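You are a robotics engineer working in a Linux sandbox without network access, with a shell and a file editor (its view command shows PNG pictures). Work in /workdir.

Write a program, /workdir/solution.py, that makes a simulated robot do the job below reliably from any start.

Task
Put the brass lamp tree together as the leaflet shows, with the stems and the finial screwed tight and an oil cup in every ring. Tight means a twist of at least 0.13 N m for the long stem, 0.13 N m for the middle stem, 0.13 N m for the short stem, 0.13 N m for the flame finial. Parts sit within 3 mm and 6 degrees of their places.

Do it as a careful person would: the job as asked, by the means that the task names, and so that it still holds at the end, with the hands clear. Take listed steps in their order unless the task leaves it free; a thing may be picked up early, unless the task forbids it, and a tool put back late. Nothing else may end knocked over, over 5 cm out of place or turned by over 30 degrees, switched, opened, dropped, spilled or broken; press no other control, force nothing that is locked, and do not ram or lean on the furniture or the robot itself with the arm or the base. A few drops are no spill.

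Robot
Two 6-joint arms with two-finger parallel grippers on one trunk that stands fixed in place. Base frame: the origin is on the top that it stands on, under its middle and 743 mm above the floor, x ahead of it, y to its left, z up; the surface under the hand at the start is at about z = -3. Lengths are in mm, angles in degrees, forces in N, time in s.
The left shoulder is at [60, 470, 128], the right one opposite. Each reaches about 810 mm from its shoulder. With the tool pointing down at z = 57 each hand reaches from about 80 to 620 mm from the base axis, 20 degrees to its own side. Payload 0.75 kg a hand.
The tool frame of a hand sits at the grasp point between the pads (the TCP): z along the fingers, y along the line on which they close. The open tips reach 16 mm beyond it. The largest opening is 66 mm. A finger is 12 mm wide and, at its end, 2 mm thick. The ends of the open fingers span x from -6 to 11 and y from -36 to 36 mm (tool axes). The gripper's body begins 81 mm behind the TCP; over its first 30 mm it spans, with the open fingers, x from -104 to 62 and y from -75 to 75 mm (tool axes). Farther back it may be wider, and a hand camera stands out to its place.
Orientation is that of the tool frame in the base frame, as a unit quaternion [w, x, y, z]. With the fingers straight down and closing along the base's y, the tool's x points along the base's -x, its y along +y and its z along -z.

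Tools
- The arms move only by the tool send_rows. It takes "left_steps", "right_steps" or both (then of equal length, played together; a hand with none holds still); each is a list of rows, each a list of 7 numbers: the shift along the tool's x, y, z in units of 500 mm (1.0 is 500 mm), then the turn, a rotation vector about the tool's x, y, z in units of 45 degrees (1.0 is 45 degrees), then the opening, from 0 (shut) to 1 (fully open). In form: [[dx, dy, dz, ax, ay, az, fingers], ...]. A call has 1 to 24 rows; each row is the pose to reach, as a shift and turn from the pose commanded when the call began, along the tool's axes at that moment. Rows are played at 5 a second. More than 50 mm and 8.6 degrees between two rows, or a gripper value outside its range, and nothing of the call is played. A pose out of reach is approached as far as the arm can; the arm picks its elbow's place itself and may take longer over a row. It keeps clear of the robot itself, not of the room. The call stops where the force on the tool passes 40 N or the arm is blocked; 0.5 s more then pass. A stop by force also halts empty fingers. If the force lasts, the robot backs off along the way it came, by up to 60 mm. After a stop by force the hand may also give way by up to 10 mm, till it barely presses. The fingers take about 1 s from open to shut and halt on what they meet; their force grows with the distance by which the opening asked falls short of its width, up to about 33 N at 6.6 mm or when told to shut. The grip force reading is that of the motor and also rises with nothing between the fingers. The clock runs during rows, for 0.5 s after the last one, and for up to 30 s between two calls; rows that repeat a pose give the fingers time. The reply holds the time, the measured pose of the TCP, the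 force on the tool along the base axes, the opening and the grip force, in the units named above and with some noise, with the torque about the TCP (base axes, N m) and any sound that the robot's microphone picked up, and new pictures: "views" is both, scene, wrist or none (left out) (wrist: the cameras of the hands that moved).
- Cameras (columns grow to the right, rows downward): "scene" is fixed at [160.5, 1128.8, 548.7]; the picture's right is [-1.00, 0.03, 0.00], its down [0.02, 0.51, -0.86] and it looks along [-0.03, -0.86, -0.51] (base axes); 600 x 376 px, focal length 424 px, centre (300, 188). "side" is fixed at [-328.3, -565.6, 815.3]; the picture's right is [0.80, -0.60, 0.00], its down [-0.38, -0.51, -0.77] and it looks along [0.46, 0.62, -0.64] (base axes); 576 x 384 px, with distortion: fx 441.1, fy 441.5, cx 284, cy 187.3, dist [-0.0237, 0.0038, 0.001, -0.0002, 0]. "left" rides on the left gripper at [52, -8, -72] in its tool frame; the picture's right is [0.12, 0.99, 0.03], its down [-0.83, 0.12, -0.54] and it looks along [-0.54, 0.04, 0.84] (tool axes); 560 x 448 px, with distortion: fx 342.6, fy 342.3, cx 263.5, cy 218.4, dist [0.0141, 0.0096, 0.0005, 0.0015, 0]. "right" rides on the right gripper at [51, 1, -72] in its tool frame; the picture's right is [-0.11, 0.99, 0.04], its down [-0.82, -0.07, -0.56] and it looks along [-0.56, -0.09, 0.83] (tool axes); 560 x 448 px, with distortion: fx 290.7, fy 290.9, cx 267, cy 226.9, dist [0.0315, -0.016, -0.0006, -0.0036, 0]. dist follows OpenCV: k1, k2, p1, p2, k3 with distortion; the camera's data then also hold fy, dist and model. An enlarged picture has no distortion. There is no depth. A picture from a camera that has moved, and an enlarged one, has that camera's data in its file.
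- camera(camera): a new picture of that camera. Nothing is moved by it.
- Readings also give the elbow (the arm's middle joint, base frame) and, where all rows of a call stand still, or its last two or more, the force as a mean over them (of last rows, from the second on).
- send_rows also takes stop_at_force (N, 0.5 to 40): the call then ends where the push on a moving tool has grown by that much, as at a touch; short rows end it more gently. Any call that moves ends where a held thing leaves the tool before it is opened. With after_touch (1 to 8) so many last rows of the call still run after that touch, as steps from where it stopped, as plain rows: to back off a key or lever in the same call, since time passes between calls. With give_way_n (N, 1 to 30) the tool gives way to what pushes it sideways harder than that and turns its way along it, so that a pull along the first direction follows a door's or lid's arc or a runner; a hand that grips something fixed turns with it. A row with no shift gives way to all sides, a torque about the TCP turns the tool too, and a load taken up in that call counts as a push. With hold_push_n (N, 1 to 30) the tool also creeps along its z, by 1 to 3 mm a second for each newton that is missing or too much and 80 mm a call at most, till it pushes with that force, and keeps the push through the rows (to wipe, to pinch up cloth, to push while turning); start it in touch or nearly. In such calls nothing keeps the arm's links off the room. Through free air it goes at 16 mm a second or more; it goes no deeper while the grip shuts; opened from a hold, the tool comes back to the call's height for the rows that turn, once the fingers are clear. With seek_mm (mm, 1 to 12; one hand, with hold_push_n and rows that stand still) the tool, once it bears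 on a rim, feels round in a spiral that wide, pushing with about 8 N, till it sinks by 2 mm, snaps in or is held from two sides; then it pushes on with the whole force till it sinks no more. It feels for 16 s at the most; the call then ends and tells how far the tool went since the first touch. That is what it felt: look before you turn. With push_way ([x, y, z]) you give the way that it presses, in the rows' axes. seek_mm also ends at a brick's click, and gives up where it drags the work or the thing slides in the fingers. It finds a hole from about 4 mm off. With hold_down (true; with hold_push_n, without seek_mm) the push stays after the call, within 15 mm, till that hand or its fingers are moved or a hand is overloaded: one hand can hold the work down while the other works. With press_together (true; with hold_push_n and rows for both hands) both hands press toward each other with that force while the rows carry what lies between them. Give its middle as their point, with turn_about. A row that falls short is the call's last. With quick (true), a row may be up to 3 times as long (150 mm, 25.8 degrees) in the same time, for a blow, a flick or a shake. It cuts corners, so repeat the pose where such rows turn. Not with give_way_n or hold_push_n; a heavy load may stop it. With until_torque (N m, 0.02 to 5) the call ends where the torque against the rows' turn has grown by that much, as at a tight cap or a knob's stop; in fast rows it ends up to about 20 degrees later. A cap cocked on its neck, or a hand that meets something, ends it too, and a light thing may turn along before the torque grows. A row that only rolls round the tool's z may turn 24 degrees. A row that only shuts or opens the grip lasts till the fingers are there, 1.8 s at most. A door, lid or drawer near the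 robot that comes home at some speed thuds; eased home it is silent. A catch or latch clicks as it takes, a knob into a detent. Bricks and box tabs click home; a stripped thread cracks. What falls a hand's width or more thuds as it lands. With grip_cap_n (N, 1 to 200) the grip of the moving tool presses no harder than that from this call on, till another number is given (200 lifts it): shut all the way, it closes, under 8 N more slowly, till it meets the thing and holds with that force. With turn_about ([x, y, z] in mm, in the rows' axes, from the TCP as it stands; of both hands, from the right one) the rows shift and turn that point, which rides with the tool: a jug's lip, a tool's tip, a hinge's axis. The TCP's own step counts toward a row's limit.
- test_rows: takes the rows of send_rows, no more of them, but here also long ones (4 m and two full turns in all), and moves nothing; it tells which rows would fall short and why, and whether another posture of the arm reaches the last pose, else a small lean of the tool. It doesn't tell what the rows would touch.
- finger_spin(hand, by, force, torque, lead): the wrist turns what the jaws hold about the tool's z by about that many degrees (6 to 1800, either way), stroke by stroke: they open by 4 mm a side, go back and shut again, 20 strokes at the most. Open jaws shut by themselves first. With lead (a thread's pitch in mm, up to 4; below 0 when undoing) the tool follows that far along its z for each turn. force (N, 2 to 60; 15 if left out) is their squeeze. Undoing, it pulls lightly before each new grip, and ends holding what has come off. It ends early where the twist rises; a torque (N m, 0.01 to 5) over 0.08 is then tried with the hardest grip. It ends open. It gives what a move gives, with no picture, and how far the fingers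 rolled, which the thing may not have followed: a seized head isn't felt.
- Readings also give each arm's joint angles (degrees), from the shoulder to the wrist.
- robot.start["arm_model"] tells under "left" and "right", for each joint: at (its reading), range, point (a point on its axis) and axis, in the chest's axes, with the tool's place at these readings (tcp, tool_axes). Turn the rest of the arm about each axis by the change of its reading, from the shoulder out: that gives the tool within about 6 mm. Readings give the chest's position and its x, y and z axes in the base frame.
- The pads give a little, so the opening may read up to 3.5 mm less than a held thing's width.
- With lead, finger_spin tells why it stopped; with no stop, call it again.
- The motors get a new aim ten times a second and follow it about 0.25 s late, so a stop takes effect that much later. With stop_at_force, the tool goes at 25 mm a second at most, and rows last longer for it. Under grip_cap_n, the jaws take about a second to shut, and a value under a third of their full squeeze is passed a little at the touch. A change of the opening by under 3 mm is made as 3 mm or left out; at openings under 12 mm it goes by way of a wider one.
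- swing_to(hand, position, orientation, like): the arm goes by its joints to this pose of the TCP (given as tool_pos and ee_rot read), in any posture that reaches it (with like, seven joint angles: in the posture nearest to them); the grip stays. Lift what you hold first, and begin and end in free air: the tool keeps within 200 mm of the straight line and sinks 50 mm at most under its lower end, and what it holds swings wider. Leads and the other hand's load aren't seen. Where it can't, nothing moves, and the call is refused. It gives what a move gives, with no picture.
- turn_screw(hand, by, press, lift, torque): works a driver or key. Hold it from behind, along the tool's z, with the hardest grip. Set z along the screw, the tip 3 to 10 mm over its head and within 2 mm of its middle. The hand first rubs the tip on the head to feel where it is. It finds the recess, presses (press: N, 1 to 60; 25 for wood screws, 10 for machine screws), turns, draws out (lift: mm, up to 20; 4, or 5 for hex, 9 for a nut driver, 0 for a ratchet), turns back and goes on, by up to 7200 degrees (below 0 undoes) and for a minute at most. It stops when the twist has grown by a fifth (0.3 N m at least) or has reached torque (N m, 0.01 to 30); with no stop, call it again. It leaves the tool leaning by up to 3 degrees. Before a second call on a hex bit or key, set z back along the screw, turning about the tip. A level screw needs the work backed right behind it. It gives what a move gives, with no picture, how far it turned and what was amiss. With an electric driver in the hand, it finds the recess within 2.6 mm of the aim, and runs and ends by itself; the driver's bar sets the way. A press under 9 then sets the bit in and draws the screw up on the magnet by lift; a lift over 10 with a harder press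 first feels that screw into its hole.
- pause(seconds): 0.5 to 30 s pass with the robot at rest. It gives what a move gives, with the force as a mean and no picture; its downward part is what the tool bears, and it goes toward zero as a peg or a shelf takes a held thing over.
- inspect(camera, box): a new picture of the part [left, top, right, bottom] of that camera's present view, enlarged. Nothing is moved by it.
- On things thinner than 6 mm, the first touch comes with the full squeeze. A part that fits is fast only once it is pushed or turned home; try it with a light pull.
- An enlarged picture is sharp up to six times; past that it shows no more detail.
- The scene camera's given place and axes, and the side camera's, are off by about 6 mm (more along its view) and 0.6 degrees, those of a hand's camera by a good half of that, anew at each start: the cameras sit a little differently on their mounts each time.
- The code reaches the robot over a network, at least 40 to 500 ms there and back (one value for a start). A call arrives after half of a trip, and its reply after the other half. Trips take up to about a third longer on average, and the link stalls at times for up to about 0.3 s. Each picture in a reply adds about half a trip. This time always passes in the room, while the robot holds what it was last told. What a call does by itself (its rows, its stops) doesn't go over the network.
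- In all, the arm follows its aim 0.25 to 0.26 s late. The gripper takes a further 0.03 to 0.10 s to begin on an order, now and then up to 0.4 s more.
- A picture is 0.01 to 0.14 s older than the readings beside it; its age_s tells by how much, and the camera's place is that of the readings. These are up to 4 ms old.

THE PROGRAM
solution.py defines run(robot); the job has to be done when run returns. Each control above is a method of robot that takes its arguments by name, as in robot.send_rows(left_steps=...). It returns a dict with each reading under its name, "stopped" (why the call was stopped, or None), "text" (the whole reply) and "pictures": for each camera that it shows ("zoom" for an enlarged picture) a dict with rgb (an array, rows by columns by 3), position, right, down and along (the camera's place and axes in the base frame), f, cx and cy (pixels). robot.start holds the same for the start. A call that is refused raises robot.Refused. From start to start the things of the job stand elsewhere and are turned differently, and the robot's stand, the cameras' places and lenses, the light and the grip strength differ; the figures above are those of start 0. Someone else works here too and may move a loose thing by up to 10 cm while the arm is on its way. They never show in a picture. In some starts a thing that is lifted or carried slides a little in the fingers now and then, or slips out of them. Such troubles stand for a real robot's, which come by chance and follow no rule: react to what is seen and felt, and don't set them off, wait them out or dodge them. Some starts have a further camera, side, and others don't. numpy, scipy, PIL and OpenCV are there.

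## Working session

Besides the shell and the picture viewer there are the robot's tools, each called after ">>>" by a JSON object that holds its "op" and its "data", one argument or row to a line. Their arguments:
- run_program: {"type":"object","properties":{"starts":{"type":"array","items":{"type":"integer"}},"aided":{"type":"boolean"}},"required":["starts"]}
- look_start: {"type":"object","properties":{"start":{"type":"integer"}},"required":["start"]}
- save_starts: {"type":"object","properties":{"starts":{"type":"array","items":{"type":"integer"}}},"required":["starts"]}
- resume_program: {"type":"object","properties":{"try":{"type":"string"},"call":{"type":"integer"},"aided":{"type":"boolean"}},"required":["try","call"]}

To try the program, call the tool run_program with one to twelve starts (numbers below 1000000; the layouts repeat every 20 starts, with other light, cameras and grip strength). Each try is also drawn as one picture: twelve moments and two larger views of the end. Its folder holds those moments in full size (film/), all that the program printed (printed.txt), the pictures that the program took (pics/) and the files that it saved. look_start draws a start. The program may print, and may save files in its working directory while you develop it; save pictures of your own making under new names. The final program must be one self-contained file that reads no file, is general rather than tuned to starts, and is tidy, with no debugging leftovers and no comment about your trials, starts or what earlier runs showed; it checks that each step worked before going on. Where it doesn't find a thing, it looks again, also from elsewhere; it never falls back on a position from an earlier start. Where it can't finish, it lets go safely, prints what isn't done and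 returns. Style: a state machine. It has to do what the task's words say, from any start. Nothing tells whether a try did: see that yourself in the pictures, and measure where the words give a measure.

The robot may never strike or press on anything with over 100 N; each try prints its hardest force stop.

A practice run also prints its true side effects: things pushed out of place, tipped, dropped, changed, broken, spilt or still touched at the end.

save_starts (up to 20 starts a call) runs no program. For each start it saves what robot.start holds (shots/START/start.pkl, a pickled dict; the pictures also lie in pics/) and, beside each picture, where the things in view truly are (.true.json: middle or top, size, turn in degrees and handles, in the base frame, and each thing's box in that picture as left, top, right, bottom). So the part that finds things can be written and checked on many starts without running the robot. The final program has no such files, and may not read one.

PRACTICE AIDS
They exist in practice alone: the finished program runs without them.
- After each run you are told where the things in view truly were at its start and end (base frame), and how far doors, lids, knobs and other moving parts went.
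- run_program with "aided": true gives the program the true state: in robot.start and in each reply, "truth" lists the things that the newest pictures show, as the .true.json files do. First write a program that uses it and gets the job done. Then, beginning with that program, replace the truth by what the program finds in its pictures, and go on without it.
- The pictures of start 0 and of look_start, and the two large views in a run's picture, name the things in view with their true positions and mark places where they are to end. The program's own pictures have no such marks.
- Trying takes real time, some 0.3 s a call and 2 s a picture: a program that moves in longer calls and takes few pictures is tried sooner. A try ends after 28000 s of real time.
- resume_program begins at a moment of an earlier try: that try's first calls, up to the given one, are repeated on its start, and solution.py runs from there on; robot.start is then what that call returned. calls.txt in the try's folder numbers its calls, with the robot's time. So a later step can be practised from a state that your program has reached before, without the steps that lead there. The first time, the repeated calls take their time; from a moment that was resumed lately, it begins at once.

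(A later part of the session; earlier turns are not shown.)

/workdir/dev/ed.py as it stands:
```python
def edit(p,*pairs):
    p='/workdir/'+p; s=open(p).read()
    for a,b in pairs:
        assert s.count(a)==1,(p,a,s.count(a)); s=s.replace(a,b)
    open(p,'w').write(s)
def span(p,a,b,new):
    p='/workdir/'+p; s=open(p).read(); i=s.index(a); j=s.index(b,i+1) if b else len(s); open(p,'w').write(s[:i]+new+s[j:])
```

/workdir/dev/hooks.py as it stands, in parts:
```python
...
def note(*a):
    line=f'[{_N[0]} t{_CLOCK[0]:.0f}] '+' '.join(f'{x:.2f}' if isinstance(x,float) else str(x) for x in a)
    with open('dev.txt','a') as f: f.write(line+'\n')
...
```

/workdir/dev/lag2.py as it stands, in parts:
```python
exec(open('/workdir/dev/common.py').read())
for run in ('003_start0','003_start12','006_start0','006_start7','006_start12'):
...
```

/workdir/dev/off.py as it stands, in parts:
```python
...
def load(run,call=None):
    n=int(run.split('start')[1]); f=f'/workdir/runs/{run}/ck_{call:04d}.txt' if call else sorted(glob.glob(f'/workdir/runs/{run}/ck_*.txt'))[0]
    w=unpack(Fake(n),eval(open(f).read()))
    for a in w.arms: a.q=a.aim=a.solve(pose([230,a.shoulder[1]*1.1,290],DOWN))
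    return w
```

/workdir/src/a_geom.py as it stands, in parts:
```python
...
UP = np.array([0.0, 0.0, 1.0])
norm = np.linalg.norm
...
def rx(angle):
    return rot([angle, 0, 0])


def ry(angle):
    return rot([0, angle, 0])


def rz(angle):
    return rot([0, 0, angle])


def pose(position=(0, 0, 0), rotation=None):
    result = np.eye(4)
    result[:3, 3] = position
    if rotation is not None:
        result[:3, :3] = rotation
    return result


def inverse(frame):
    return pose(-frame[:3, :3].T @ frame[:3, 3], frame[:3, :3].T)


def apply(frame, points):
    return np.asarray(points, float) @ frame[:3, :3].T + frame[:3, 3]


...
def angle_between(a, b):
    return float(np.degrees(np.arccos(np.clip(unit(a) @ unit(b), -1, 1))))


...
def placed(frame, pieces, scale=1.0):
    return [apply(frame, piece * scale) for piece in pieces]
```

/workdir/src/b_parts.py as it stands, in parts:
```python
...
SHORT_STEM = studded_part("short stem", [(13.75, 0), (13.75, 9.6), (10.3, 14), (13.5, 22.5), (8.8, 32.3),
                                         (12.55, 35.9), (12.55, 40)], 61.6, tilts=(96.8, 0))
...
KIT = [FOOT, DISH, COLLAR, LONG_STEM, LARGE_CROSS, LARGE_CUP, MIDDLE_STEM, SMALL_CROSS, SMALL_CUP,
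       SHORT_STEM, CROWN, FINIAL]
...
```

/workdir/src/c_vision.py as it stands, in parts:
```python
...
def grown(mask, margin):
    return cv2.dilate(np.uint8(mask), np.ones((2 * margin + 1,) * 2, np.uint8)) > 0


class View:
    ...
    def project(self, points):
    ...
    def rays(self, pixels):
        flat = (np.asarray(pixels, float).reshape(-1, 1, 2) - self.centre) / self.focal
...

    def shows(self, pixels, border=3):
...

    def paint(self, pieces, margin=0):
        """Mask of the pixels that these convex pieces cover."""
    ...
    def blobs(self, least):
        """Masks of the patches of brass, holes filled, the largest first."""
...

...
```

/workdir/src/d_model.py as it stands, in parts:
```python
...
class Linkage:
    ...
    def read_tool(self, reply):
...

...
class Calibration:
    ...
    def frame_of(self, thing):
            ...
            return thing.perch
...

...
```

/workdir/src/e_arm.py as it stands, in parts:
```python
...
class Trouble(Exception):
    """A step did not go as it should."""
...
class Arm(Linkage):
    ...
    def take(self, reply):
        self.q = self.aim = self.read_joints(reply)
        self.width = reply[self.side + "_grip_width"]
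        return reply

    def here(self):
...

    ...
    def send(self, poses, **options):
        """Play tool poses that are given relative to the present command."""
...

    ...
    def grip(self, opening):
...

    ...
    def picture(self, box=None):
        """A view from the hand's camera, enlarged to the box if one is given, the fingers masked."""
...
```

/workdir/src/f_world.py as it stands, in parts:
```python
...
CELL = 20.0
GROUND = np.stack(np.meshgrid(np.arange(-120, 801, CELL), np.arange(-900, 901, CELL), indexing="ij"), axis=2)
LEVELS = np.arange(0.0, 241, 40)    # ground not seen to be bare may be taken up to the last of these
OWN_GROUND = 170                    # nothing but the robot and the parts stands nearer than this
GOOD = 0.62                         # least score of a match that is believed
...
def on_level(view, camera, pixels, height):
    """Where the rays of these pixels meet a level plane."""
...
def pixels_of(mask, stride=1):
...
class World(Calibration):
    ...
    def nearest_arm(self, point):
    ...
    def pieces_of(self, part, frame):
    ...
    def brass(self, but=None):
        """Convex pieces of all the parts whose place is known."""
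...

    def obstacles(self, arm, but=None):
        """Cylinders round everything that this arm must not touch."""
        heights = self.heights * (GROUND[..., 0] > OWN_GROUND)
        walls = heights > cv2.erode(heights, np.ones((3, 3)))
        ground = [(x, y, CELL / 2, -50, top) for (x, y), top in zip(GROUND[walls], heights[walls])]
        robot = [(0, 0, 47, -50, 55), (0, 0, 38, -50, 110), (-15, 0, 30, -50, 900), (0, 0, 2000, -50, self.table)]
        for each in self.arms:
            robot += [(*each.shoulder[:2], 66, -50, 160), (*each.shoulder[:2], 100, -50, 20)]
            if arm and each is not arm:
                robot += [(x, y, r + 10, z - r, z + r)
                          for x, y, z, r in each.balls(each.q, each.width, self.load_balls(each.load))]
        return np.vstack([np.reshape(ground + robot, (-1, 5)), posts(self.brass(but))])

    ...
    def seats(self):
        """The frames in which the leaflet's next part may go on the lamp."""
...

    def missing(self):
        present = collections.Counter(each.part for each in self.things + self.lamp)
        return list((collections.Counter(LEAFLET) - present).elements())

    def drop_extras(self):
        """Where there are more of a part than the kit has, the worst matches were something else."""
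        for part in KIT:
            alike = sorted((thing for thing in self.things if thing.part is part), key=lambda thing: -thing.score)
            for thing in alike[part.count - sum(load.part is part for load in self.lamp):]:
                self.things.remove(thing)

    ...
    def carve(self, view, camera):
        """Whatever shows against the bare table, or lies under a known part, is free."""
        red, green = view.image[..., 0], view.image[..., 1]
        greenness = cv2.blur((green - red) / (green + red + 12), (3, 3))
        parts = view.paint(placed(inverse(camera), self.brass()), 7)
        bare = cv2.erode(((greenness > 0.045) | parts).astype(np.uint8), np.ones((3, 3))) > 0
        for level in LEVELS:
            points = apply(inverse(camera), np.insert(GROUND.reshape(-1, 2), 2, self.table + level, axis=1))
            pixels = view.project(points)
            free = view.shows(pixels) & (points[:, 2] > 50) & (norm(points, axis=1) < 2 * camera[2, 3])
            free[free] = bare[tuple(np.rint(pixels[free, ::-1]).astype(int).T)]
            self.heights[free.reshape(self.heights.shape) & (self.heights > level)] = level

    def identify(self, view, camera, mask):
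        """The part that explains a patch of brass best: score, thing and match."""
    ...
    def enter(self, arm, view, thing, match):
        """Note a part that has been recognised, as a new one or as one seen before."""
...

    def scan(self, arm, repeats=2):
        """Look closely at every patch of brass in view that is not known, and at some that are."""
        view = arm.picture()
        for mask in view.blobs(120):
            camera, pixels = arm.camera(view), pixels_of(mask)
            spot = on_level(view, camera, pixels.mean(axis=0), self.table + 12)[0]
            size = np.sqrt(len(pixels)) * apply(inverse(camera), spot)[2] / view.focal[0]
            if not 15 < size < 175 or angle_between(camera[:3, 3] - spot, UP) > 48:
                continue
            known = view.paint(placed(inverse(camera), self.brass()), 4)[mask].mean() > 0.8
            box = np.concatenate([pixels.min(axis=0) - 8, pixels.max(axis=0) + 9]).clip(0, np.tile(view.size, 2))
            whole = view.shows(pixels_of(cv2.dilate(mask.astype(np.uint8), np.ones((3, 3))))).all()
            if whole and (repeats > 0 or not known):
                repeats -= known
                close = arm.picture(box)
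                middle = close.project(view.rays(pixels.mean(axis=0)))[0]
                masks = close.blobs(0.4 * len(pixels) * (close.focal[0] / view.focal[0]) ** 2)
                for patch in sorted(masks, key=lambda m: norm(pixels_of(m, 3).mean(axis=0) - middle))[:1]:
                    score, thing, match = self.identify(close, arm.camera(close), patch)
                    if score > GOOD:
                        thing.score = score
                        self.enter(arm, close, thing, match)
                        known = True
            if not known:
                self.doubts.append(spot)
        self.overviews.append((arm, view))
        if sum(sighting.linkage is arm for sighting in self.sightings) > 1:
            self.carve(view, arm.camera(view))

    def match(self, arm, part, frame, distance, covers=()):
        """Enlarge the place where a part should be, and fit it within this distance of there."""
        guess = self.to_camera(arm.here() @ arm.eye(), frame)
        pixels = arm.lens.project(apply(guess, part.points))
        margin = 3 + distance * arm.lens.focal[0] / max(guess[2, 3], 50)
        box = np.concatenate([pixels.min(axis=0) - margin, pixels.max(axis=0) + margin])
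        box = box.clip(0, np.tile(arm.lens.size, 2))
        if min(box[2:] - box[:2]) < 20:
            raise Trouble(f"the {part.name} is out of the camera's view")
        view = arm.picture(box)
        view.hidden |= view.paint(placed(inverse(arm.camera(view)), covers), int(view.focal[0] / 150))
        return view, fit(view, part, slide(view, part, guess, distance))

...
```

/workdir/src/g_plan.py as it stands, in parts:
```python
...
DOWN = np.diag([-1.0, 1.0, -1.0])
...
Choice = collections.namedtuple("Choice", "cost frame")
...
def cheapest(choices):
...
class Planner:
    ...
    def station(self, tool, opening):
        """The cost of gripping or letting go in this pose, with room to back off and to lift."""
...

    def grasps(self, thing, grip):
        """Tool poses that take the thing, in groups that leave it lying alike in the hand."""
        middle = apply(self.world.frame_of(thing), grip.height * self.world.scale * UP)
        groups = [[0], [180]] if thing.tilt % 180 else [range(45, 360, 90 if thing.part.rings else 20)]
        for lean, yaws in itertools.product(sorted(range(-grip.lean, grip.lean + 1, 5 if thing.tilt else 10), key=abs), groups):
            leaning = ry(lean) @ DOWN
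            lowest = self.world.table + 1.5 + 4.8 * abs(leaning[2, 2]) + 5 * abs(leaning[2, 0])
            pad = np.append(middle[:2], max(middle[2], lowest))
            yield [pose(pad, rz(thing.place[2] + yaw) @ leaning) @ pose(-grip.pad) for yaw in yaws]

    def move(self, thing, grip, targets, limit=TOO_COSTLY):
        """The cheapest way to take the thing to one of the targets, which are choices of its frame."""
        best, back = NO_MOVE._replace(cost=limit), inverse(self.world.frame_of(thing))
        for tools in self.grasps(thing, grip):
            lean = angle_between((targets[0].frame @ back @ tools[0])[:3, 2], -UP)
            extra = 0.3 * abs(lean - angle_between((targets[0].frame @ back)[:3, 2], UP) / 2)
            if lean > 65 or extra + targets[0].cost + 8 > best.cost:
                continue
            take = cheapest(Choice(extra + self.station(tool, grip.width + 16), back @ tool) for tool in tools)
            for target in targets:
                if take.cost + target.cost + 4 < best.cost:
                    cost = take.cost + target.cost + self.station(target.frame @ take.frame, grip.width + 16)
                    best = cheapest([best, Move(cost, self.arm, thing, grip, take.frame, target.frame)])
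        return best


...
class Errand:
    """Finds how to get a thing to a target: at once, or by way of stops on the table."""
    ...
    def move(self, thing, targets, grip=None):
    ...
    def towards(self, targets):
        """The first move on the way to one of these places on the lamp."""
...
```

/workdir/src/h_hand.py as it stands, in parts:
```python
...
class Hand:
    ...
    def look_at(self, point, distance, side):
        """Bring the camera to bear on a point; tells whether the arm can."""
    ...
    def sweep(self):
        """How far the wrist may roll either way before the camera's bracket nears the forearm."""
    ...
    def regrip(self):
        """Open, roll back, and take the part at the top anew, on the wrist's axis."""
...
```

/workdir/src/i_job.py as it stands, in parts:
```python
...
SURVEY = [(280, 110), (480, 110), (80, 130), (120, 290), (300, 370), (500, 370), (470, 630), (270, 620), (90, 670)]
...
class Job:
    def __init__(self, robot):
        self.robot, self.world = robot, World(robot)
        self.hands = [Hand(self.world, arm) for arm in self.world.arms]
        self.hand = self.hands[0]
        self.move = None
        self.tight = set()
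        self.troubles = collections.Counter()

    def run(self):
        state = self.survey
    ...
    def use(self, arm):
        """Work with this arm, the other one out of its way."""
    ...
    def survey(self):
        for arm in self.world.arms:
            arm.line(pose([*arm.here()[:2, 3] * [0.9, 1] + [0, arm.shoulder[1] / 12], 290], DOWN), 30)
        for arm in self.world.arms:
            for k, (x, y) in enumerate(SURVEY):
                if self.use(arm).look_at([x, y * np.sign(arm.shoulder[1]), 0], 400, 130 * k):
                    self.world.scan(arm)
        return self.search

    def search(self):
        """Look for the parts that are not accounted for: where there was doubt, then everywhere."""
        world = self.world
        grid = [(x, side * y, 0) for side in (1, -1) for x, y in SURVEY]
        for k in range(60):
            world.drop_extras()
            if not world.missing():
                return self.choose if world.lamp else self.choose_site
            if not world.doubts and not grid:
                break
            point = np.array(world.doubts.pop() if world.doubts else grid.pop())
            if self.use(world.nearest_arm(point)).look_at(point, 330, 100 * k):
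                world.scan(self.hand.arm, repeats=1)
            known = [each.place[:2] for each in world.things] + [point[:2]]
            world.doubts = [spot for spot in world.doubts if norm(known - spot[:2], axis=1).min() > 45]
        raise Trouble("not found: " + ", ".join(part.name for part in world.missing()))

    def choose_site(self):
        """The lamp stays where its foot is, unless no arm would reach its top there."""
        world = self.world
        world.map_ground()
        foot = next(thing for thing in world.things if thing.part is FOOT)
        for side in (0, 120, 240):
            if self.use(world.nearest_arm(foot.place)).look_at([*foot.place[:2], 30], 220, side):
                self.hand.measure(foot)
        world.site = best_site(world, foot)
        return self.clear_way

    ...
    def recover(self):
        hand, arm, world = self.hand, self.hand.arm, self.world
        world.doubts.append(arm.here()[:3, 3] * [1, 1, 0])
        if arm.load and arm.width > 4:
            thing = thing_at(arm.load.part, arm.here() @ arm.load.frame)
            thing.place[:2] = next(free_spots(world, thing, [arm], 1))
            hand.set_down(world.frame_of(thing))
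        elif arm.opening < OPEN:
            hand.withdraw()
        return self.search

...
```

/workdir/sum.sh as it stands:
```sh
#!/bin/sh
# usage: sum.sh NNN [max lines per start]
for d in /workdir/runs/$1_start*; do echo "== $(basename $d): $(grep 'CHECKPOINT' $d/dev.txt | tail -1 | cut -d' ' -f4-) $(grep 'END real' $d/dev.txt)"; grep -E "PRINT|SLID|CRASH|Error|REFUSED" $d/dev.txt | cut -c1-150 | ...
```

```bash
cd /workdir && cat > /tmp/e.py <<'E'
import sys; sys.path.insert(0,'/workdir/dev')
from ed import *
edit('src/f_world.py',
('''OWN_GROUND = 170 ''','''WALL = 900.0                        # and beside or behind the table, up to this
OWN_GROUND = 170 '''),
('''        walls = heights > cv2.erode(heights, np.ones((3, 3)))
        ground = [(x, y, CELL / 2, -50, top) for (x, y), top in zip(GROUND[walls], heights[walls])]
''','''        heights[~self.elbow_room()] = WALL
        steps = heights > cv2.erode(heights, np.ones((3, 3)))
        ground = [(x, y, CELL / 2, -50, top) for (x, y), top in zip(GROUND[steps], heights[steps])]
'''),
('''[(*each.shoulder[:2], 66, -50, 160), (*each.shoulder[:2], 100, -50, 20)]''','''[(*each.shoulder[:2], 76, -50, 160), (*each.shoulder[:2], 117, -50, 74)]'''),
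('''    def obstacles(self, arm, but=None):''','''    def table_top(self):
        """The cells within the outline of the table as far as it has been seen."""
        top, bare = np.zeros(self.heights.shape, np.uint8), pixels_of(self.heights == 0)
        return cv2.fillConvexPoly(top, cv2.convexHull(np.int32(bare)), 1) if len(bare) else top

    def elbow_room(self):
        """The cells that the arms may be over: before the robot, over the table and just beside it."""
        before = (GROUND[..., 0] < 630) & (np.abs(GROUND[..., 1]) < 650) & (GROUND[..., 0] > GROUND[0, 0, 0])
        return before | (cv2.dilate(self.table_top(), np.ones((1, 11), np.uint8)) > 0)

    def obstacles(self, arm, but=None):'''),
('np.arange(-120, 801, CELL), np.arange(-900, 901, CELL)','np.arange(-240, 801, CELL), np.arange(-1000, 1001, CELL)'),
('''        red, green = view.image[..., 0], view.image[..., 1]
        greenness = cv2.blur((green - red) / (green + red + 12), (3, 3))
        parts = view.paint(placed(inverse(camera), self.brass()), 7)
        bare = cv2.erode(((greenness > 0.045) | parts).astype(np.uint8), np.ones((3, 3))) > 0
''','''        bare = ~grown(~view.bare & ~view.paint(placed(inverse(camera), self.brass()), 7), 1)
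'''))
span('src/f_world.py','    def scan(self','    def match(self','''    def scan(self, arm, repeats=0):
        """Look closely at every patch of brass in view that is not known, and at so many that are."""
        view = arm.picture()
        for thing in self.things:
            drawn = view.paint(placed(inverse(arm.camera(view)), self.pieces_of(thing.part, self.frame_of(thing))))
            if self.lamp and (drawn & view.bare).sum() > 0.8 * drawn.sum() > 100:
                thing.score = 0.0
        view.hidden |= self.lamp_in(view, arm.camera(view))
        for mask in view.blobs(120):
            camera, pixels = arm.camera(view), pixels_of(mask)
            spot = on_level(view, camera, pixels.mean(axis=0), self.table + 12)[0]
            size = np.sqrt(len(pixels)) * apply(inverse(camera), spot)[2] / view.focal[0]
            round_it = grown(mask, 8) & ~grown(mask, 3) & ~view.hidden
            if not 15 < size < 175 or (view.bare & round_it).sum() < 0.5 * round_it.sum():
                continue
            known = view.paint(placed(inverse(camera), self.brass()), 4)[mask].mean() > 0.8
            whole = view.shows(pixels_of(grown(mask, 1) & ~mask)).mean() > (0.55 if self.lamp else 0.92)
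            if whole and (repeats > 0 or not known) and angle_between(camera[:3, 3] - spot, UP) < 48:
                repeats -= known
                known |= self.examine(arm, view, pixels)
            if not known:
                self.doubts.append(spot)
        self.overviews.append((arm, view))
        if sum(sighting.linkage is arm for sighting in self.sightings) > 1:
            self.carve(view, arm.camera(view))

    def lamp_in(self, view, camera):
        pieces = [piece for load in self.lamp for piece in self.pieces_of(*load)]
        return view.paint(placed(inverse(camera), pieces), int(view.focal[0] / 120))

    def examine(self, arm, view, pixels):
        """Enlarge a patch of brass and note what it is; tells whether it was recognised."""
        box = np.concatenate([pixels.min(axis=0) - 8, pixels.max(axis=0) + 9]).clip(0, np.tile(view.size, 2))
        close = arm.picture(box)
        close.hidden |= self.lamp_in(close, arm.camera(close))
        middle = close.project(view.rays(pixels.mean(axis=0)))[0]
        masks = close.blobs(0.4 * len(pixels) * (close.focal[0] / view.focal[0]) ** 2)
        for patch in sorted(masks, key=lambda mask: norm(pixels_of(mask, 3).mean(axis=0) - middle))[:1]:
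            score, thing, match = self.identify(close, arm.camera(close), patch)
            if score > GOOD:
                thing.score = score
                self.enter(arm, close, thing, match)
                return True
        return False

''')
edit('src/f_world.py',('''        for part in KIT:
            alike = sorted(''','''        self.things = [thing for thing in self.things if thing.score > 0]
        for part in KIT:
            alike = sorted('''))
span('src/g_plan.py','    def grasps(self','    def move(self','''    def grasps(self, thing, grip):
        """Tool poses that take the thing, in groups that leave it lying alike in the hand."""
        middle = apply(self.world.frame_of(thing), grip.height * self.world.scale * UP)
        groups = [[(yaw, 0) for yaw in range(45, 405, 90 if thing.part.rings else 20)]]
        if thing.tilt % 180:
            groups = [[(yaw, roll) for roll in (0, -16, 16)] for yaw in (0, 180)]
        leans = sorted(range(-grip.lean, grip.lean + 1, 5 if thing.tilt else 10), key=abs)
        for lean, group in itertools.product(leans, groups):
            tools = []
            for yaw, roll in group:
                turn = rz(thing.place[2] + yaw) @ rx(roll) @ ry(lean) @ DOWN
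                lowest = self.world.table + 1.5 + np.abs(turn[2]) @ [5, grip.width / 2 + 8, 4.8]
                tools.append(Choice(abs(roll), pose([*middle[:2], max(middle[2], lowest)], turn) @ pose(-grip.pad)))
            yield tools

''')
edit('src/g_plan.py',('back @ tools[0])','back @ tools[0].frame)'),
('take = cheapest(Choice(extra + self.station(tool, grip.width + 16), back @ tool) for tool in tools)','take = cheapest(Choice(extra + cost + self.station(tool, grip.width + 16), back @ tool)\n                            for cost, tool in tools)'))
edit('src/i_job.py',('self.world.scan(arm)','self.world.scan(arm, repeats=2)'))
span('src/i_job.py','    def search(self','    def choose_site','''    def search(self):
        """Look for the parts that are not accounted for: where there was doubt, then everywhere."""
        world, seen = self.world, []
        grid = [np.array([x, side * y, 0]) for side in (1, -1) for x, y in SURVEY]
        while world.missing():
            known = np.array([thing.place[:2] for thing in world.things] + seen + [(0, 0)])
            world.doubts = [spot for spot in world.doubts if norm(known - spot[:2], axis=1).min() > 45]
            places = world.doubts if world.doubts and len(seen) < 30 else grid
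            if not places:
                raise Trouble("not found: " + ", ".join(part.name for part in world.missing()))
            places.sort(key=lambda spot: -norm(spot[:2] - self.clue))
            point = places.pop()
            seen.append(point[:2])
            if self.use(world.nearest_arm(point)).look_at(point, 330, next(self.sides)):
                world.scan(self.hand.arm, repeats=0 if world.lamp else 1)
        world.doubts = []
        return self.choose if world.lamp else self.choose_site

''')
edit('src/i_job.py',('''        self.tight = set()
''','''        self.tight = set()
        self.clue = np.array([250.0, 0.0])      # where a missing part is most likely to be
        self.sides = itertools.count(0, 100)    # every new look is from another side
'''),
('''        world.doubts.append(arm.here()[:3, 3] * [1, 1, 0])
''','''        self.clue = arm.here()[:2, 3]
        world.doubts.append(np.append(self.clue, 0))
'''))
edit('src/f_world.py',('''    def missing(self):
''','''    def missing(self):
        self.drop_extras()
'''))
edit('src/e_arm.py',('''        self.width = reply[self.side + "_grip_width"]
''','''        self.width = reply[self.side + "_grip_width"]
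        self.twist = -self.read_tool(reply)[:3, 2] @ reply[self.side + "_wrist_torque"]
'''))
E
python3 /tmp/e.py; cat > dev/e13.py <<'E'
PATIENCE=3
def truth(hand):
    r=hand.arm.robot.camera(camera=hand.arm.side); s=hand.world.site
    T=r['truth']; T=T['things'] if isinstance(T,dict) else T
    return ' '.join('%s:%d'%(''.join(x[0] for x in t['name'].split())+t['name'].split()[-1][1:3],t['yaw']) for t in sorted(T,key=lambda t:t['centre'][2]) if norm(np.array(t['centre'][:2])-s)<15)
def screw(self):
    arm=self.arm; arm.load=None; free=[]
    arm.roll(self.sweep(),14)
    for k in range(10):
        self.regrip(); note('TRUTH',truth(self))
        if k<1: arm.roll(self.sweep(),14); continue
        L=[]; over=0
        while arm.q[5]<self.sweep()-5:
            q=arm.q[5]; p=arm.here(); arm.send([pose(rotation=rz(8))]); t=arm.twist; L.append(round(t*100))
            base=np.median(free) if len(free)>5 else .15
            if t>base+.07: note('STEP',int(arm.q[5]),'dq',float(arm.q[5]-q),'net',float(t-base),'w',arm.width,(inverse(p)@arm.here())[:3,3],truth(self))
            else: free.append(t)
            over+=t>base+.2
            if over>=2 or arm.width<10: break
        note('TW',*L)
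        if over>=2 or arm.width<10: return
Hand.screw=screw
E
./build.sh dev/hooks.py dev/e13.py; sed -i 's/r'"'"'(clock|left_/r'"'"'(stops so far|clock|left_/' dev/hooks.py; ./build.sh dev/hooks.py dev/e13.py; python3 - <<'E'
import sys; sys.path.insert(0,'/workdir/dev')
from off import *
import builtins; P=builtins.print
w=load('021_start3',660); a=w.arms[1]
w.heights=np.pad(w.heights,((6,0),(5,5)),constant_values=240)
t=[t for t in w.things if t.part is SHORT_STEM][0]
m=Errand(w,t).towards(w.seats()); P(m.cost,m.target,(w.frame_of(t)@m.grasp).round(2)*10, a.balance)
E
```

```text
84.5067935358837 [[   0.1    0.6   -0.8  340. ]
 [   0.1   -0.8   -0.6 -540. ]
 [  -1.     0.    -0.1   14.4]
 [   0.     0.     0.     1. ]] [[   -0.3    10.     -0.2  2079.5]
 [    8.7     0.4     5.  -5336.2]
 [    5.      0.     -8.7   198.5]
 [    0.      0.      0.     10. ]] [1. 1. 1.]
```

>>> {"op": "run_program", "data": {
  "starts": [0,1,3,12,14],
  "aided": true
}}

```text
start 0: the program ran to its end; ended at 617 s after 360 calls; force stops 0; side effects: lt large cross is still touched; picture: runs/023_start0/film.png
truly, at the start (base frame, mm): lamp foot middle [239.0, 145.0, 35.0], turned -100.0 degrees; drip dish middle [218.0, 295.0, 5.0], turned -81.0 degrees; lamp collar middle [70.0, -115.0, 5.0], turned 73.0 degrees; large lamp cross middle [278.0, 475.0, 3.0], turned -111.0 degrees; large oil cup middle [152.0, 635.0, 11.0], turned 38.0 degrees; large oil cup middle [253.0, -220.0, 11.0], turned -114.0 degrees; large oil cup middle [416.0, 515.0, 11.0], turned -126.0 degrees; large oil cup middle [366.0, -55.0, 11.0], turned -13.0 degrees; small lamp cross middle [238.0, -21.0, 3.0], turned -30.0 degrees; small oil cup middle [377.0, -304.0,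 11.0], turned -123.0 degrees; small oil cup middle [427.0, 142.0, 11.0], turned 165.0 degrees; small oil cup middle [372.0, -176.0, 11.0], turned 172.0 degrees; small oil cup middle [315.0, -289.0, 11.0], turned -38.0 degrees; crown dish middle [137.0, -196.0, 3.0], turned 41.0 degrees; long stem middle [460.0, -185.0, 14.0], turned -160.0 degrees; middle stem middle [429.0, 246.0, 12.0], turned 171.0 degrees
truly, at the end (base frame, mm): lamp foot middle [239.0, 145.0, 35.0], turned -100.0 degrees; drip dish middle [239.0, 144.0, 40.0], turned 112.0 degrees; lamp collar middle [239.0, 145.0, 55.0], turned 108.0 degrees; large lamp cross middle [228.0, 518.0, 277.0], turned 133.0 degrees; large oil cup middle [152.0, 635.0, 11.0], turned 38.0 degrees; large oil cup middle [253.0, -220.0, 11.0], turned -114.0 degrees; large oil cup middle [416.0, 515.0, 11.0], turned -126.0 degrees; large oil cup middle [366.0, -55.0, 11.0], turned -13.0 degrees; small lamp cross middle [238.0, -21.0, 3.0], turned -30.0 degrees; small oil cup middle [377.0, -304.0, 11.0], turned -123.0 degrees; small oil cup middle [427.0, 142.0, 11.0], turned 165.0 degrees; small oil cup middle [372.0, -176.0, 11.0], turned 172.0 degrees; small oil cup middle [315.0, -289.0, 11.0], turned -38.0 degrees; crown dish middle [137.0, -196.0, 3.0], turned 41.0 degrees; long stem middle [239.0, 145.0, 106.0], turned -71.0 degrees; middle stem middle [429.0, 246.0, 12.0], turned 171.0 degrees

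start 1: the program ran to its end; ended at 412 s after 278 calls; force stops 0; side effects: lt long stem is still touched; picture: runs/023_start1/film.png
truly, at the start (base frame, mm): lamp foot middle [259.0, 30.0, 29.0], turned -107.0 degrees; drip dish middle [249.0, 254.0, -1.0], turned -90.0 degrees; lamp collar middle [253.0, -293.0, -1.0], turned 59.0 degrees; large lamp cross middle [256.0, 368.0, -3.0], turned -46.0 degrees; large oil cup middle [438.0, -118.0, 5.0], turned -109.0 degrees; large oil cup middle [373.0, -321.0, 5.0], turned -22.0 degrees; large oil cup middle [311.0, -437.0, 5.0], turned 39.0 degrees; large oil cup middle [396.0, 171.0, 5.0], turned 108.0 degrees; small lamp cross middle [287.0, -148.0, -3.0], turned -43.0 degrees; small oil cup middle [116.0, -203.0, 5.0], turned 59.0 degrees; small oil cup middle [175.0, 603.0, 5.0], turned 162.0 degrees; small oil cup middle [140.0, 89.0, 5.0], turned -102.0 degrees; small oil cup middle [240.0, -378.0, 5.0], turned 26.0 degrees; crown dish middle [451.0, -270.0, -3.0], turned -1.0 degrees; long stem middle [422.0, -5.0, 8.0], turned 75.0 degrees; middle stem middle [446.0, 148.0, 7.0], turned 85.0 degrees
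truly, at the end (base frame, mm): lamp foot middle [237.0, 71.0, 29.0], turned -104.0 degrees; drip dish middle [237.0, 71.0, 34.0], turned -172.0 degrees; lamp collar middle [237.0, 72.0, 48.0], turned 91.0 degrees; large lamp cross middle [256.0, 368.0, -3.0], turned -46.0 degrees; large oil cup middle [438.0, -118.0, 5.0], turned -109.0 degrees; large oil cup middle [373.0, -321.0, 5.0], turned -22.0 degrees; large oil cup middle [311.0, -437.0, 5.0], turned 39.0 degrees; large oil cup middle [396.0, 171.0, 5.0], turned 108.0 degrees; small lamp cross middle [287.0, -148.0, -3.0], turned -43.0 degrees; small oil cup middle [116.0, -203.0, 5.0], turned 59.0 degrees; small oil cup middle [175.0, 603.0, 5.0], turned 162.0 degrees; small oil cup middle [140.0, 89.0, 5.0], turned -102.0 degrees; small oil cup middle [240.0, -378.0, 5.0], turned 26.0 degrees; crown dish middle [451.0, -270.0, -3.0], turned -1.0 degrees; long stem middle [229.0, 524.0, 258.0], turned -101.0 degrees; middle stem middle [446.0, 148.0, 7.0], turned 85.0 degrees

start 3: the program ran to its end; ended at 1799 s after 1242 calls; force stops 0; side effects: none; picture: runs/023_start3/film.png
truly, at the start (base frame, mm): lamp foot middle [299.0, -88.0, 33.0], turned -94.0 degrees; drip dish middle [291.0, 57.0, 6.0], turned -104.0 degrees; lamp collar middle [307.0, -347.0, 6.0], turned -50.0 degrees; large lamp cross middle [331.0, 244.0, 4.0], turned -53.0 degrees; large oil cup middle [183.0, 80.0, 11.0], turned 16.0 degrees; large oil cup middle [434.0, -139.0, 11.0], turned -152.0 degrees; large oil cup middle [383.0, 85.0, 11.0], turned -72.0 degrees; large oil cup middle [299.0, -249.0, 11.0], turned -77.0 degrees; small lamp cross middle [102.0, -174.0, 4.0], turned 151.0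 degrees; small oil cup middle [297.0, -416.0, 11.0], turned -71.0 degrees; small oil cup middle [201.0, -299.0, 11.0], turned -131.0 degrees; small oil cup middle [432.0, -240.0, 11.0], turned 128.0 degrees; small oil cup middle [370.0, -404.0, 11.0], turned -140.0 degrees; crown dish middle [515.0, -457.0, 4.0], turned 115.0 degrees; long stem middle [386.0, -323.0, 13.0], turned 109.0 degrees; middle stem middle [404.0, -23.0, 12.0], turned -59.0 degrees
truly, at the end (base frame, mm): lamp foot middle [299.0, -89.0, 33.0], turned -95.0 degrees; drip dish middle [298.0, -89.0, 37.0], turned -163.0 degrees; lamp collar middle [298.0, -88.0, 50.0], turned -6.0 degrees; large lamp cross middle [299.0, -89.0, 121.0], turned -78.0 degrees; large oil cup middle [314.0, -161.0, 131.0], turned 26.0 degrees; large oil cup middle [371.0, -73.0, 131.0], turned -3.0 degrees; large oil cup middle [283.0, -16.0, 131.0], turned -113.0 degrees; large oil cup middle [226.0, -105.0, 131.0], turned -97.0 degrees; small lamp cross middle [299.0, -89.0, 178.0], turned -75.0 degrees; small oil cup middle [287.0, -43.0, 188.0], turned 145.0 degrees; small oil cup middle [254.0, -100.0, 188.0], turned -78.0 degrees; small oil cup middle [310.0, -133.0, 188.0], turned 49.0 degrees; small oil cup middle [344.0, -77.0, 188.0], turned 104.0 degrees; crown dish middle [299.0, -89.0, 188.0], turned 178.0 degrees; long stem middle [299.0, -89.0, 96.0], turned 120.0 degrees; middle stem middle [299.0, -89.0, 159.0], turned 56.0 degrees

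start 12: the program ran to its end; ended at 1037 s after 762 calls; force stops 3, the hardest at 46 N; side effects: none; picture: runs/023_start12/film.png
truly, at the start (base frame, mm): lamp foot middle [288.0, 124.0, 33.0], turned -99.0 degrees; drip dish middle [252.0, 321.0, 5.0], turned -93.0 degrees; lamp collar middle [381.0, -70.0, 5.0], turned -138.0 degrees; large lamp cross middle [331.0, 435.0, 3.0], turned -66.0 degrees; large oil cup middle [127.0, 163.0, 10.0], turned 98.0 degrees; large oil cup middle [335.0, 630.0, 10.0], turned 158.0 degrees; large oil cup middle [409.0, 139.0, 10.0], turned 79.0 degrees; large oil cup middle [2.0, -152.0, 10.0], turned 0.0 degrees; small lamp cross middle [229.0, -16.0, 3.0], turned -51.0 degrees; small oil cup middle [431.0, -340.0, 10.0], turned 84.0 degrees; small oil cup middle [390.0, 66.0, 10.0], turned -10.0 degrees; small oil cup middle [122.0, 65.0, 10.0], turned -25.0 degrees; small oil cup middle [57.0, -304.0, 10.0], turned 5.0 degrees; crown dish middle [127.0, -218.0, 3.0], turned 121.0 degrees; long stem middle [371.0, -146.0, 13.0], turned -47.0 degrees; middle stem middle [219.0, -327.0, 12.0], turned 33.0 degrees
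truly, at the end (base frame, mm): lamp foot middle [288.0, 124.0, 33.0], turned -99.0 degrees; drip dish middle [288.0, 124.0, 38.0], turned -60.0 degrees; lamp collar middle [288.0, 124.0, 51.0], turned 117.0 degrees; large lamp cross middle [287.0, 124.0, 126.0], turned -134.0 degrees; large oil cup middle [209.0, 117.0, 12.0], turned 84.0 degrees; large oil cup middle [230.0, 178.0, 136.0], turned -64.0 degrees; large oil cup middle [341.0, 180.0, 136.0], turned -32.0 degrees; large oil cup middle [344.0, 70.0, 136.0], turned 131.0 degrees; small lamp cross middle [229.0, -16.0, 3.0], turned -51.0 degrees; small oil cup middle [431.0, -340.0, 10.0], turned 84.0 degrees; small oil cup middle [499.0, 318.0, 10.0], turned -98.0 degrees; small oil cup middle [122.0, 65.0, 10.0], turned -25.0 degrees; small oil cup middle [57.0, -304.0, 10.0], turned 5.0 degrees; crown dish middle [127.0, -218.0, 3.0], turned 121.0 degrees; long stem middle [288.0, 124.0, 100.0], turned -124.0 degrees; middle stem middle [288.0, 124.0, 166.0], turned -60.0 degrees

start 14: the program ran to its end; ended at 2006 s after 1554 calls; force stops 0; side effects: none; picture: runs/023_start14/film.png
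truly, at the start (base frame, mm): lamp foot middle [285.0, 136.0, 37.0], turned -87.0 degrees; drip dish middle [279.0, 291.0, 7.0], turned -83.0 degrees; lamp collar middle [323.0, -30.0, 7.0], turned -131.0 degrees; large lamp cross middle [266.0, 435.0, 5.0], turned -51.0 degrees; large oil cup middle [313.0, -367.0, 13.0], turned -105.0 degrees; large oil cup middle [440.0, -170.0, 13.0], turned -31.0 degrees; large oil cup middle [358.0, -306.0, 13.0], turned -101.0 degrees; large oil cup middle [442.0, 260.0, 13.0], turned 68.0 degrees; small lamp cross middle [181.0, -77.0, 5.0], turned 65.0 degrees; small oil cup middle [203.0, 652.0, 13.0], turned 41.0 degrees; small oil cup middle [81.0, -236.0, 13.0], turned 26.0 degrees; small oil cup middle [427.0, 72.0, 13.0], turned 170.0 degrees; small oil cup middle [405.0, -273.0, 13.0], turned 115.0 degrees; crown dish middle [422.0, -59.0, 5.0], turned -169.0 degrees; long stem middle [321.0, -192.0, 16.0], turned -143.0 degrees; middle stem middle [30.0, -341.0, 15.0], turned -13.0 degrees
truly, at the end (base frame, mm): lamp foot middle [285.0, 136.0, 37.0], turned -88.0 degrees; drip dish middle [284.0, 136.0, 41.0], turned -109.0 degrees; lamp collar middle [285.0, 136.0, 56.0], turned 170.0 degrees; large lamp cross middle [285.0, 136.0, 133.0], turned -169.0 degrees; large oil cup middle [365.0, 151.0, 144.0], turned -100.0 degrees; large oil cup middle [299.0, 56.0, 144.0], turned -159.0 degrees; large oil cup middle [204.0, 121.0, 144.0], turned -114.0 degrees; large oil cup middle [270.0, 216.0, 144.0], turned -93.0 degrees; small lamp cross middle [285.0, 136.0, 197.0], turned 128.0 degrees; small oil cup middle [325.0, 167.0, 207.0], turned 138.0 degrees; small oil cup middle [254.0, 176.0, 207.0],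 turned 53.0 degrees; small oil cup middle [316.0, 96.0, 207.0], turned 144.0 degrees; small oil cup middle [244.0, 106.0, 207.0], turned 58.0 degrees; crown dish middle [285.0, 136.0, 246.0], turned -126.0 degrees; long stem middle [285.0, 136.0, 106.0], turned -125.0 degrees; middle stem middle [285.0, 136.0, 175.0], turned -140.0 degrees
```

```bash
cd /workdir; ./sum.sh 023 9; grep -E "TRUTH|STEP|STATE screw" runs/023_start14/dev.txt | sed 's/  */ /g' | cut -c1-170 | head -70
```

```text
== 023_start0: ON 4 long stem [360 t617] END real 543.68 cpu 19.95
[136 t237] PRINT Trouble: the collar is not where it was
[355 t604] PRINT Trouble: the large cross has slipped
[357 t608] PRINT Trouble: the large cross has slipped
[359 t611] PRINT Trouble: the large cross has slipped
[360 t617] PRINT Not done: large cross large cup large cup large cup large cup middle stem small cross small cup small cup small cup small cup short s
== 023_start1: ON 3 collar [278 t412] END real 351.04 cpu 19.65
[277 t407] PRINT Trouble: the long stem does not go onto the stud
[277 t407] PRINT Trouble: the left arm cannot reach that far
[277 t407] PRINT Trouble: the left arm cannot reach that far
[278 t412] PRINT Not done: long stem large cross large cup large cup large cup large cup middle stem small cross small cup small cup small cup small c
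== 023_start12: ON 10 middle stem [762 t1037] END real 1056.62 cpu 35.39
[746 t1008] PRINT Trouble: the left arm was stopped: stopped in row 3 (left hand): the force on the tool passed its limit at 42 N (the readings are fr
[753 t1019] PRINT Trouble: the left arm was stopped: stopped in row 4 (left hand): the force on the tool passed its limit at 46 N (the readings are fr
[760 t1030] PRINT Trouble: the left arm was stopped: stopped in row 5 (left hand): the force on the tool passed its limit at 44 N (the readings are fr
[762 t1037] PRINT Not done: small cross small cup small cup small cup small cup short stem crown dish finial
== 023_start14: ON 18 finial [1554 t2006] END real 3093.85 cpu 73.88
[1554 t2006] PRINT Done.
== 023_start3: ON 15 small cup [1242 t1799] END real 1672.34 cpu 65.82
[144 t190] PRINT Trouble: the fingers missed the collar
[1017 t1408] PRINT Trouble: the short stem is not on its stud
[1045 t1457] PRINT Trouble: the crown dish did not stay on the lamp
[1241 t1795] PRINT Trouble: not found: crown dish
[1242 t1799] PRINT Not done: crown dish finial
[199 t291] STATE screw
[209 t309] TRUTH lfoo:-87 ddis:-108 lcol:171 lste:-137
[219 t326] TRUTH lfoo:-87 ddis:-108 lcol:171 lste:-96
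[236 t339] STEP -31 dq 7.85 net 0.07 w 27.90 [-0.2 0.4 -0. ] lfoo:-87 ddis:-108 lcol:171 lste:137
[272 t376] TRUTH lfoo:-87 ddis:-108 lcol:171 lste:-55
[286 t387] STEP -54 dq 7.89 net 0.08 w 27.90 [-0. 0.1 -0. ] lfoo:-87 ddis:-108 lcol:171 lste:-158
[320 t418] TRUTH lfoo:-87 ddis:-108 lcol:171 lste:-14
[337 t432] STEP -33 dq 7.83 net 0.07 w 27.90 [-0. 0. -0.] lfoo:-87 ddis:-108 lcol:171 lste:-142
[369 t463] TRUTH lfoo:-87 ddis:-108 lcol:171 lste:25
[377 t469] STEP -103 dq 7.67 net 0.15 w 27.60 [ 0. 0. -0.] lfoo:-87 ddis:-108 lcol:171 lste:-30
[379 t470] STEP -96 dq 7.80 net 0.28 w 27.60 [0. 0. 0.1] lfoo:-87 ddis:-108 lcol:171 lste:-38
[381 t471] STEP -88 dq 7.93 net 0.32 w 27.90 [0.4 0. 0. ] lfoo:-88 ddis:-108 lcol:171 lste:-44
[558 t804] STATE screw
[568 t821] TRUTH lfoo:-88 ddis:-108 lcol:171 lste:-45 llcro:-91 mste:147
[577 t837] TRUTH lfoo:-88 ddis:-108 lcol:171 lste:-48 llcro:-94 mste:-173
[624 t880] TRUTH lfoo:-88 ddis:-108 lcol:170 lste:-64 llcro:-111 mste:-133
[672 t924] TRUTH lfoo:-88 ddis:-108 lcol:170 lste:-72 llcro:-118 mste:-93
[726 t977] TRUTH lfoo:-88 ddis:-108 lcol:170 lste:-78 llcro:-125 mste:-51
[776 t1023] TRUTH lfoo:-88 ddis:-108 lcol:170 lste:-83 llcro:-130 mste:-10
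[790 t1034] STEP -55 dq 7.77 net 0.09 w 25.70 [ 0.1 0.2 -0. ] lfoo:-88 ddis:-108 lcol:170 lste:-109 llcro:-155 mste:-113
[792 t1035] STEP -47 dq 8.26 net 0.14 w 25.70 [-0.1 0.2 0.1] lfoo:-88 ddis:-108 lcol:170 lste:-113 llcro:-157 mste:-118
[794 t1036] STEP -39 dq 7.56 net 0.19 w 25.70 [-0.7 -0. -0. ] lfoo:-88 ddis:-108 lcol:170 lste:-113 llcro:-157 mste:-119
[796 t1037] STEP -31 dq 8.04 net 0.25 w 25.70 [ 0.2 0. -0. ] lfoo:-88 ddis:-109 lcol:170 lste:-118 llcro:-162 mste:-125
[798 t1038] STEP -24 dq 7.86 net 0.31 w 25.70 [ 0.4 0.1 -0. ] lfoo:-88 ddis:-109 lcol:170 lste:-121 llcro:-165 mste:-131
[956 t1346] STATE screw
[966 t1363] TRUTH lfoo:-88 ddis:-109 lcol:170 lste:-121 llcro:-165 mste:-131 slcro:137
[981 t1388] TRUTH lfoo:-88 ddis:-109 lcol:170 lste:-121 llcro:-165 mste:-131 slcro:137
[1028 t1431] TRUTH lfoo:-88 ddis:-109 lcol:170 lste:-121 llcro:-165 mste:-131 slcro:137
[1076 t1474] TRUTH lfoo:-88 ddis:-109 lcol:170 lste:-121 llcro:-165 mste:-131 slcro:137
[1123 t1517] TRUTH lfoo:-88 ddis:-109 lcol:170 lste:-121 llcro:-165 mste:-131 slcro:137
[1171 t1562] TRUTH lfoo:-88 ddis:-109 lcol:170 lste:-121 llcro:-165 mste:-131 slcro:137
[1177 t1566] STEP -119 dq 7.76 net 0.20 w 23.60 [-0. -0. -0.] lfoo:-88 ddis:-109 lcol:170 lste:-121 llcro:-166 mste:-131 slcro:137
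[1179 t1567] STEP -111 dq 7.62 net 0.32 w 23.60 [-0. -0. -0.] lfoo:-88 ddis:-109 lcol:170 lste:-122 llcro:-166 mste:-135 slcro:133
[1181 t1568] STEP -103 dq 8.17 net 0.23 w 23.60 [-0.3 -0.1 -0. ] lfoo:-88 ddis:-109 lcol:170 lste:-124 llcro:-168 mste:-138 slcro:129
[1259 t1714] STATE screw
[1269 t1731] TRUTH lfoo:-88 ddis:-109 lcol:170 lste:-124 llcro:-168 mste:-138 slcro:129 cdis:-120
[1283 t1754] TRUTH lfoo:-88 ddis:-109 lcol:170 lste:-124 llcro:-168 mste:-138 slcro:129 cdis:-120
[1327 t1795] TRUTH lfoo:-88 ddis:-109 lcol:170 lste:-124 llcro:-168 mste:-138 slcro:129 cdis:-121
[1371 t1836] TRUTH lfoo:-88 ddis:-109 lcol:170 lste:-124 llcro:-168 mste:-139 slcro:129 cdis:-121
[1413 t1875] TRUTH lfoo:-88 ddis:-109 lcol:170 lste:-124 llcro:-169 mste:-139 slcro:129 cdis:-121
[1455 t1913] TRUTH lfoo:-88 ddis:-109 lcol:170 lste:-124 llcro:-169 mste:-139 slcro:129 cdis:-121
[1498 t1954] TRUTH lfoo:-88 ddis:-109 lcol:170 lste:-124 llcro:-169 mste:-139 slcro:129 cdis:-121
[1532 t1981] STEP 129 dq 8.03 net 0.10 w 23.90 [-0.1 -0.1 -0. ] lfoo:-88 ddis:-109 lcol:170 lste:-124 llcro:-169 mste:-139 slcro:129 cdis:-121
[1534 t1982] STEP 137 dq 7.96 net 0.26 w 23.90 [-0. 0. 0.] lfoo:-88 ddis:-109 lcol:170 lste:-124 llcro:-169 mste:-139 slcro:129 cdis:-122
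[1541 t1991] TRUTH lfoo:-88 ddis:-109 lcol:170 lste:-124 llcro:-169 mste:-139 slcro:129 cdis:-122
[1543 t1992] STEP -128 dq 6.66 net 0.27 w 24.20 [ 0.2 -0. -0.1] lfoo:-88 ddis:-109 lcol:170 lste:-124 llcro:-169 mste:-139 slcro:129 cdis:-125
[1545 t1993] STEP -119 dq 8.48 net 0.17 w 24.20 [-0.2 -0.2 -0. ] lfoo:-88 ddis:-109 lcol:170 lste:-124 llcro:-169 mste:-139 slcro:128 cdis:-125
[1547 t1994] STEP -111 dq 7.91 net 0.18 w 23.90 [-0.5 -0.1 0.1] lfoo:-88 ddis:-109 lcol:170 lste:-125 llcro:-169 mste:-139 slcro:128 cdis:-126
[1549 t1995] STEP -103 dq 7.68 net 0.28 w 24.20 [ 0. -0.4 -0.2] lfoo:-88 ddis:-109 lcol:170 lste:-125 llcro:-169 mste:-140 slcro:128 cdis:-126
```

```bash
cd /workdir && grep -h TEXT runs/023*/dev.txt | cut -d' ' -f3- | sed 's/[0-9.]\+/N/g' | cut -c1-140 | sort | uniq -c; for s in 3 12 0; do echo == $s; grep -E "TRUTH|STEP|STATE screw" runs/023_start$s/dev.txt | grep -v "net 0.0" | sed 's/  */ /g; s/ dq [0-9.]*//; s/ w .*\]//; s/ t[0-9]*\]/]/' | cut -c1-170 ; done; grep " TW" runs/023_start14/dev.txt | sed -n '2,3p;8,9p'
```

```text
      2 TEXT send_rows heard: thud
      3 TEXT send_rows stopped in row N (left hand): the force on the tool passed its limit at N N (the readings are from after the stop); the comma
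== 3
[209] STATE screw
[219] TRUTH lfoo:-94 ddis:-163 lcol:-6 lste:40
[233] TRUTH lfoo:-94 ddis:-163 lcol:-6 lste:81
[283] TRUTH lfoo:-94 ddis:-163 lcol:-6 lste:121
[336] TRUTH lfoo:-95 ddis:-163 lcol:-6 lste:161
[389] TRUTH lfoo:-95 ddis:-163 lcol:-6 lste:-158
[394] STEP -136 net 0.15 lfoo:-95 ddis:-163 lcol:-6 lste:180
[396] STEP -128 net 0.25 lfoo:-95 ddis:-163 lcol:-6 lste:174
[398] STEP -120 net 0.35 lfoo:-95 ddis:-163 lcol:-6 lste:168
[609] STATE screw
[620] TRUTH lfoo:-95 ddis:-163 lcol:-6 lste:168 llcro:-30 mste:-85
[631] TRUTH lfoo:-95 ddis:-163 lcol:-6 lste:163 llcro:-35 mste:-43
[678] TRUTH lfoo:-95 ddis:-163 lcol:-6 lste:156 llcro:-42 mste:-3
[726] TRUTH lfoo:-95 ddis:-163 lcol:-6 lste:151 llcro:-46 mste:38
[774] TRUTH lfoo:-95 ddis:-163 lcol:-6 lste:150 llcro:-48 mste:79
[822] TRUTH lfoo:-95 ddis:-163 lcol:-6 lste:149 llcro:-49 mste:119
[829] STEP -120 net 0.12 lfoo:-95 ddis:-163 lcol:-6 lste:136 llcro:-62 mste:80
[831] STEP -112 net 0.15 lfoo:-95 ddis:-163 lcol:-6 lste:130 llcro:-67 mste:72
[833] STEP -104 net 0.20 lfoo:-95 ddis:-163 lcol:-6 lste:125 llcro:-73 mste:64
[835] STEP -96 net 0.31 lfoo:-95 ddis:-163 lcol:-6 lste:120 llcro:-78 mste:56
[1011] STATE screw
== 12
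[235] STATE screw
[246] TRUTH lfoo:-99 ddis:-60 lcol:117 lste:-127
[255] TRUTH lfoo:-99 ddis:-60 lcol:117 lste:-88
[303] TRUTH lfoo:-99 ddis:-60 lcol:117 lste:-47
[350] TRUTH lfoo:-99 ddis:-60 lcol:117 lste:-5
[359] STEP -105 net 0.10 lfoo:-99 ddis:-60 lcol:117 lste:-58
[362] STEP -89 net 0.13 lfoo:-99 ddis:-60 lcol:117 lste:-68
[364] STEP -81 net 0.27 lfoo:-99 ddis:-60 lcol:117 lste:-75
[366] STEP -73 net 0.34 lfoo:-99 ddis:-60 lcol:117 lste:-81
[559] STATE screw
[569] TRUTH lfoo:-99 ddis:-60 lcol:117 lste:-81 llcro:-90 mste:-139
[579] TRUTH lfoo:-99 ddis:-60 lcol:117 lste:-83 llcro:-92 mste:-97
[627] TRUTH lfoo:-99 ddis:-60 lcol:117 lste:-88 llcro:-98 mste:-56
[676] TRUTH lfoo:-99 ddis:-60 lcol:117 lste:-92 llcro:-101 mste:-15
[723] TRUTH lfoo:-99 ddis:-60 lcol:117 lste:-94 llcro:-104 mste:25
[732] STEP -97 net 0.11 lfoo:-99 ddis:-60 lcol:117 lste:-109 llcro:-118 mste:-38
[734] STEP -89 net 0.19 lfoo:-99 ddis:-60 lcol:117 lste:-115 llcro:-125 mste:-46
[736] STEP -81 net 0.24 lfoo:-99 ddis:-60 lcol:117 lste:-120 llcro:-130 mste:-54
[738] STEP -73 net 0.27 lfoo:-99 ddis:-60 lcol:117 lste:-124 llcro:-134 mste:-61
== 0
[201] STATE screw
[211] TRUTH lfoo:-100 ddis:113 lcol:108 lste:-162
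[221] TRUTH lfoo:-100 ddis:113 lcol:108 lste:-121
[270] TRUTH lfoo:-100 ddis:113 lcol:108 lste:-80
[318] TRUTH lfoo:-100 ddis:113 lcol:108 lste:-40
[322] STEP -135 net 0.24 lfoo:-100 ddis:113 lcol:108 lste:-63
[324] STEP -128 net 0.40 lfoo:-100 ddis:113 lcol:108 lste:-71
[313 t409] TW 8 8 14 12 13 12 8 8 13 16 16 12 20 11 14 16 14 14 14 10 10 17 16 17 7 13 18 12 16 15 13 17 9 6 8 12 10 13 12 10
[361 t452] TW 14 11 11 11 11 12 13 14 10 16 15 14 13 16 14 19 15 14 15 16 16 15 14 14 12 17 17 11 14 16 13 13 10 10 9 10 12 15 14 17
[766 t1010] TW 15 15 11 11 16 12 11 11 17 12 10 8 11 10 13 10 13 11 10 11 13 9 13 15 13 12 12 13 9 10 11 14 15 13 8 12 12 11 14 10
[798 t1038] TW 10 15 9 12 14 12 10 8 11 17 16 18 21 26 31 37 43
```

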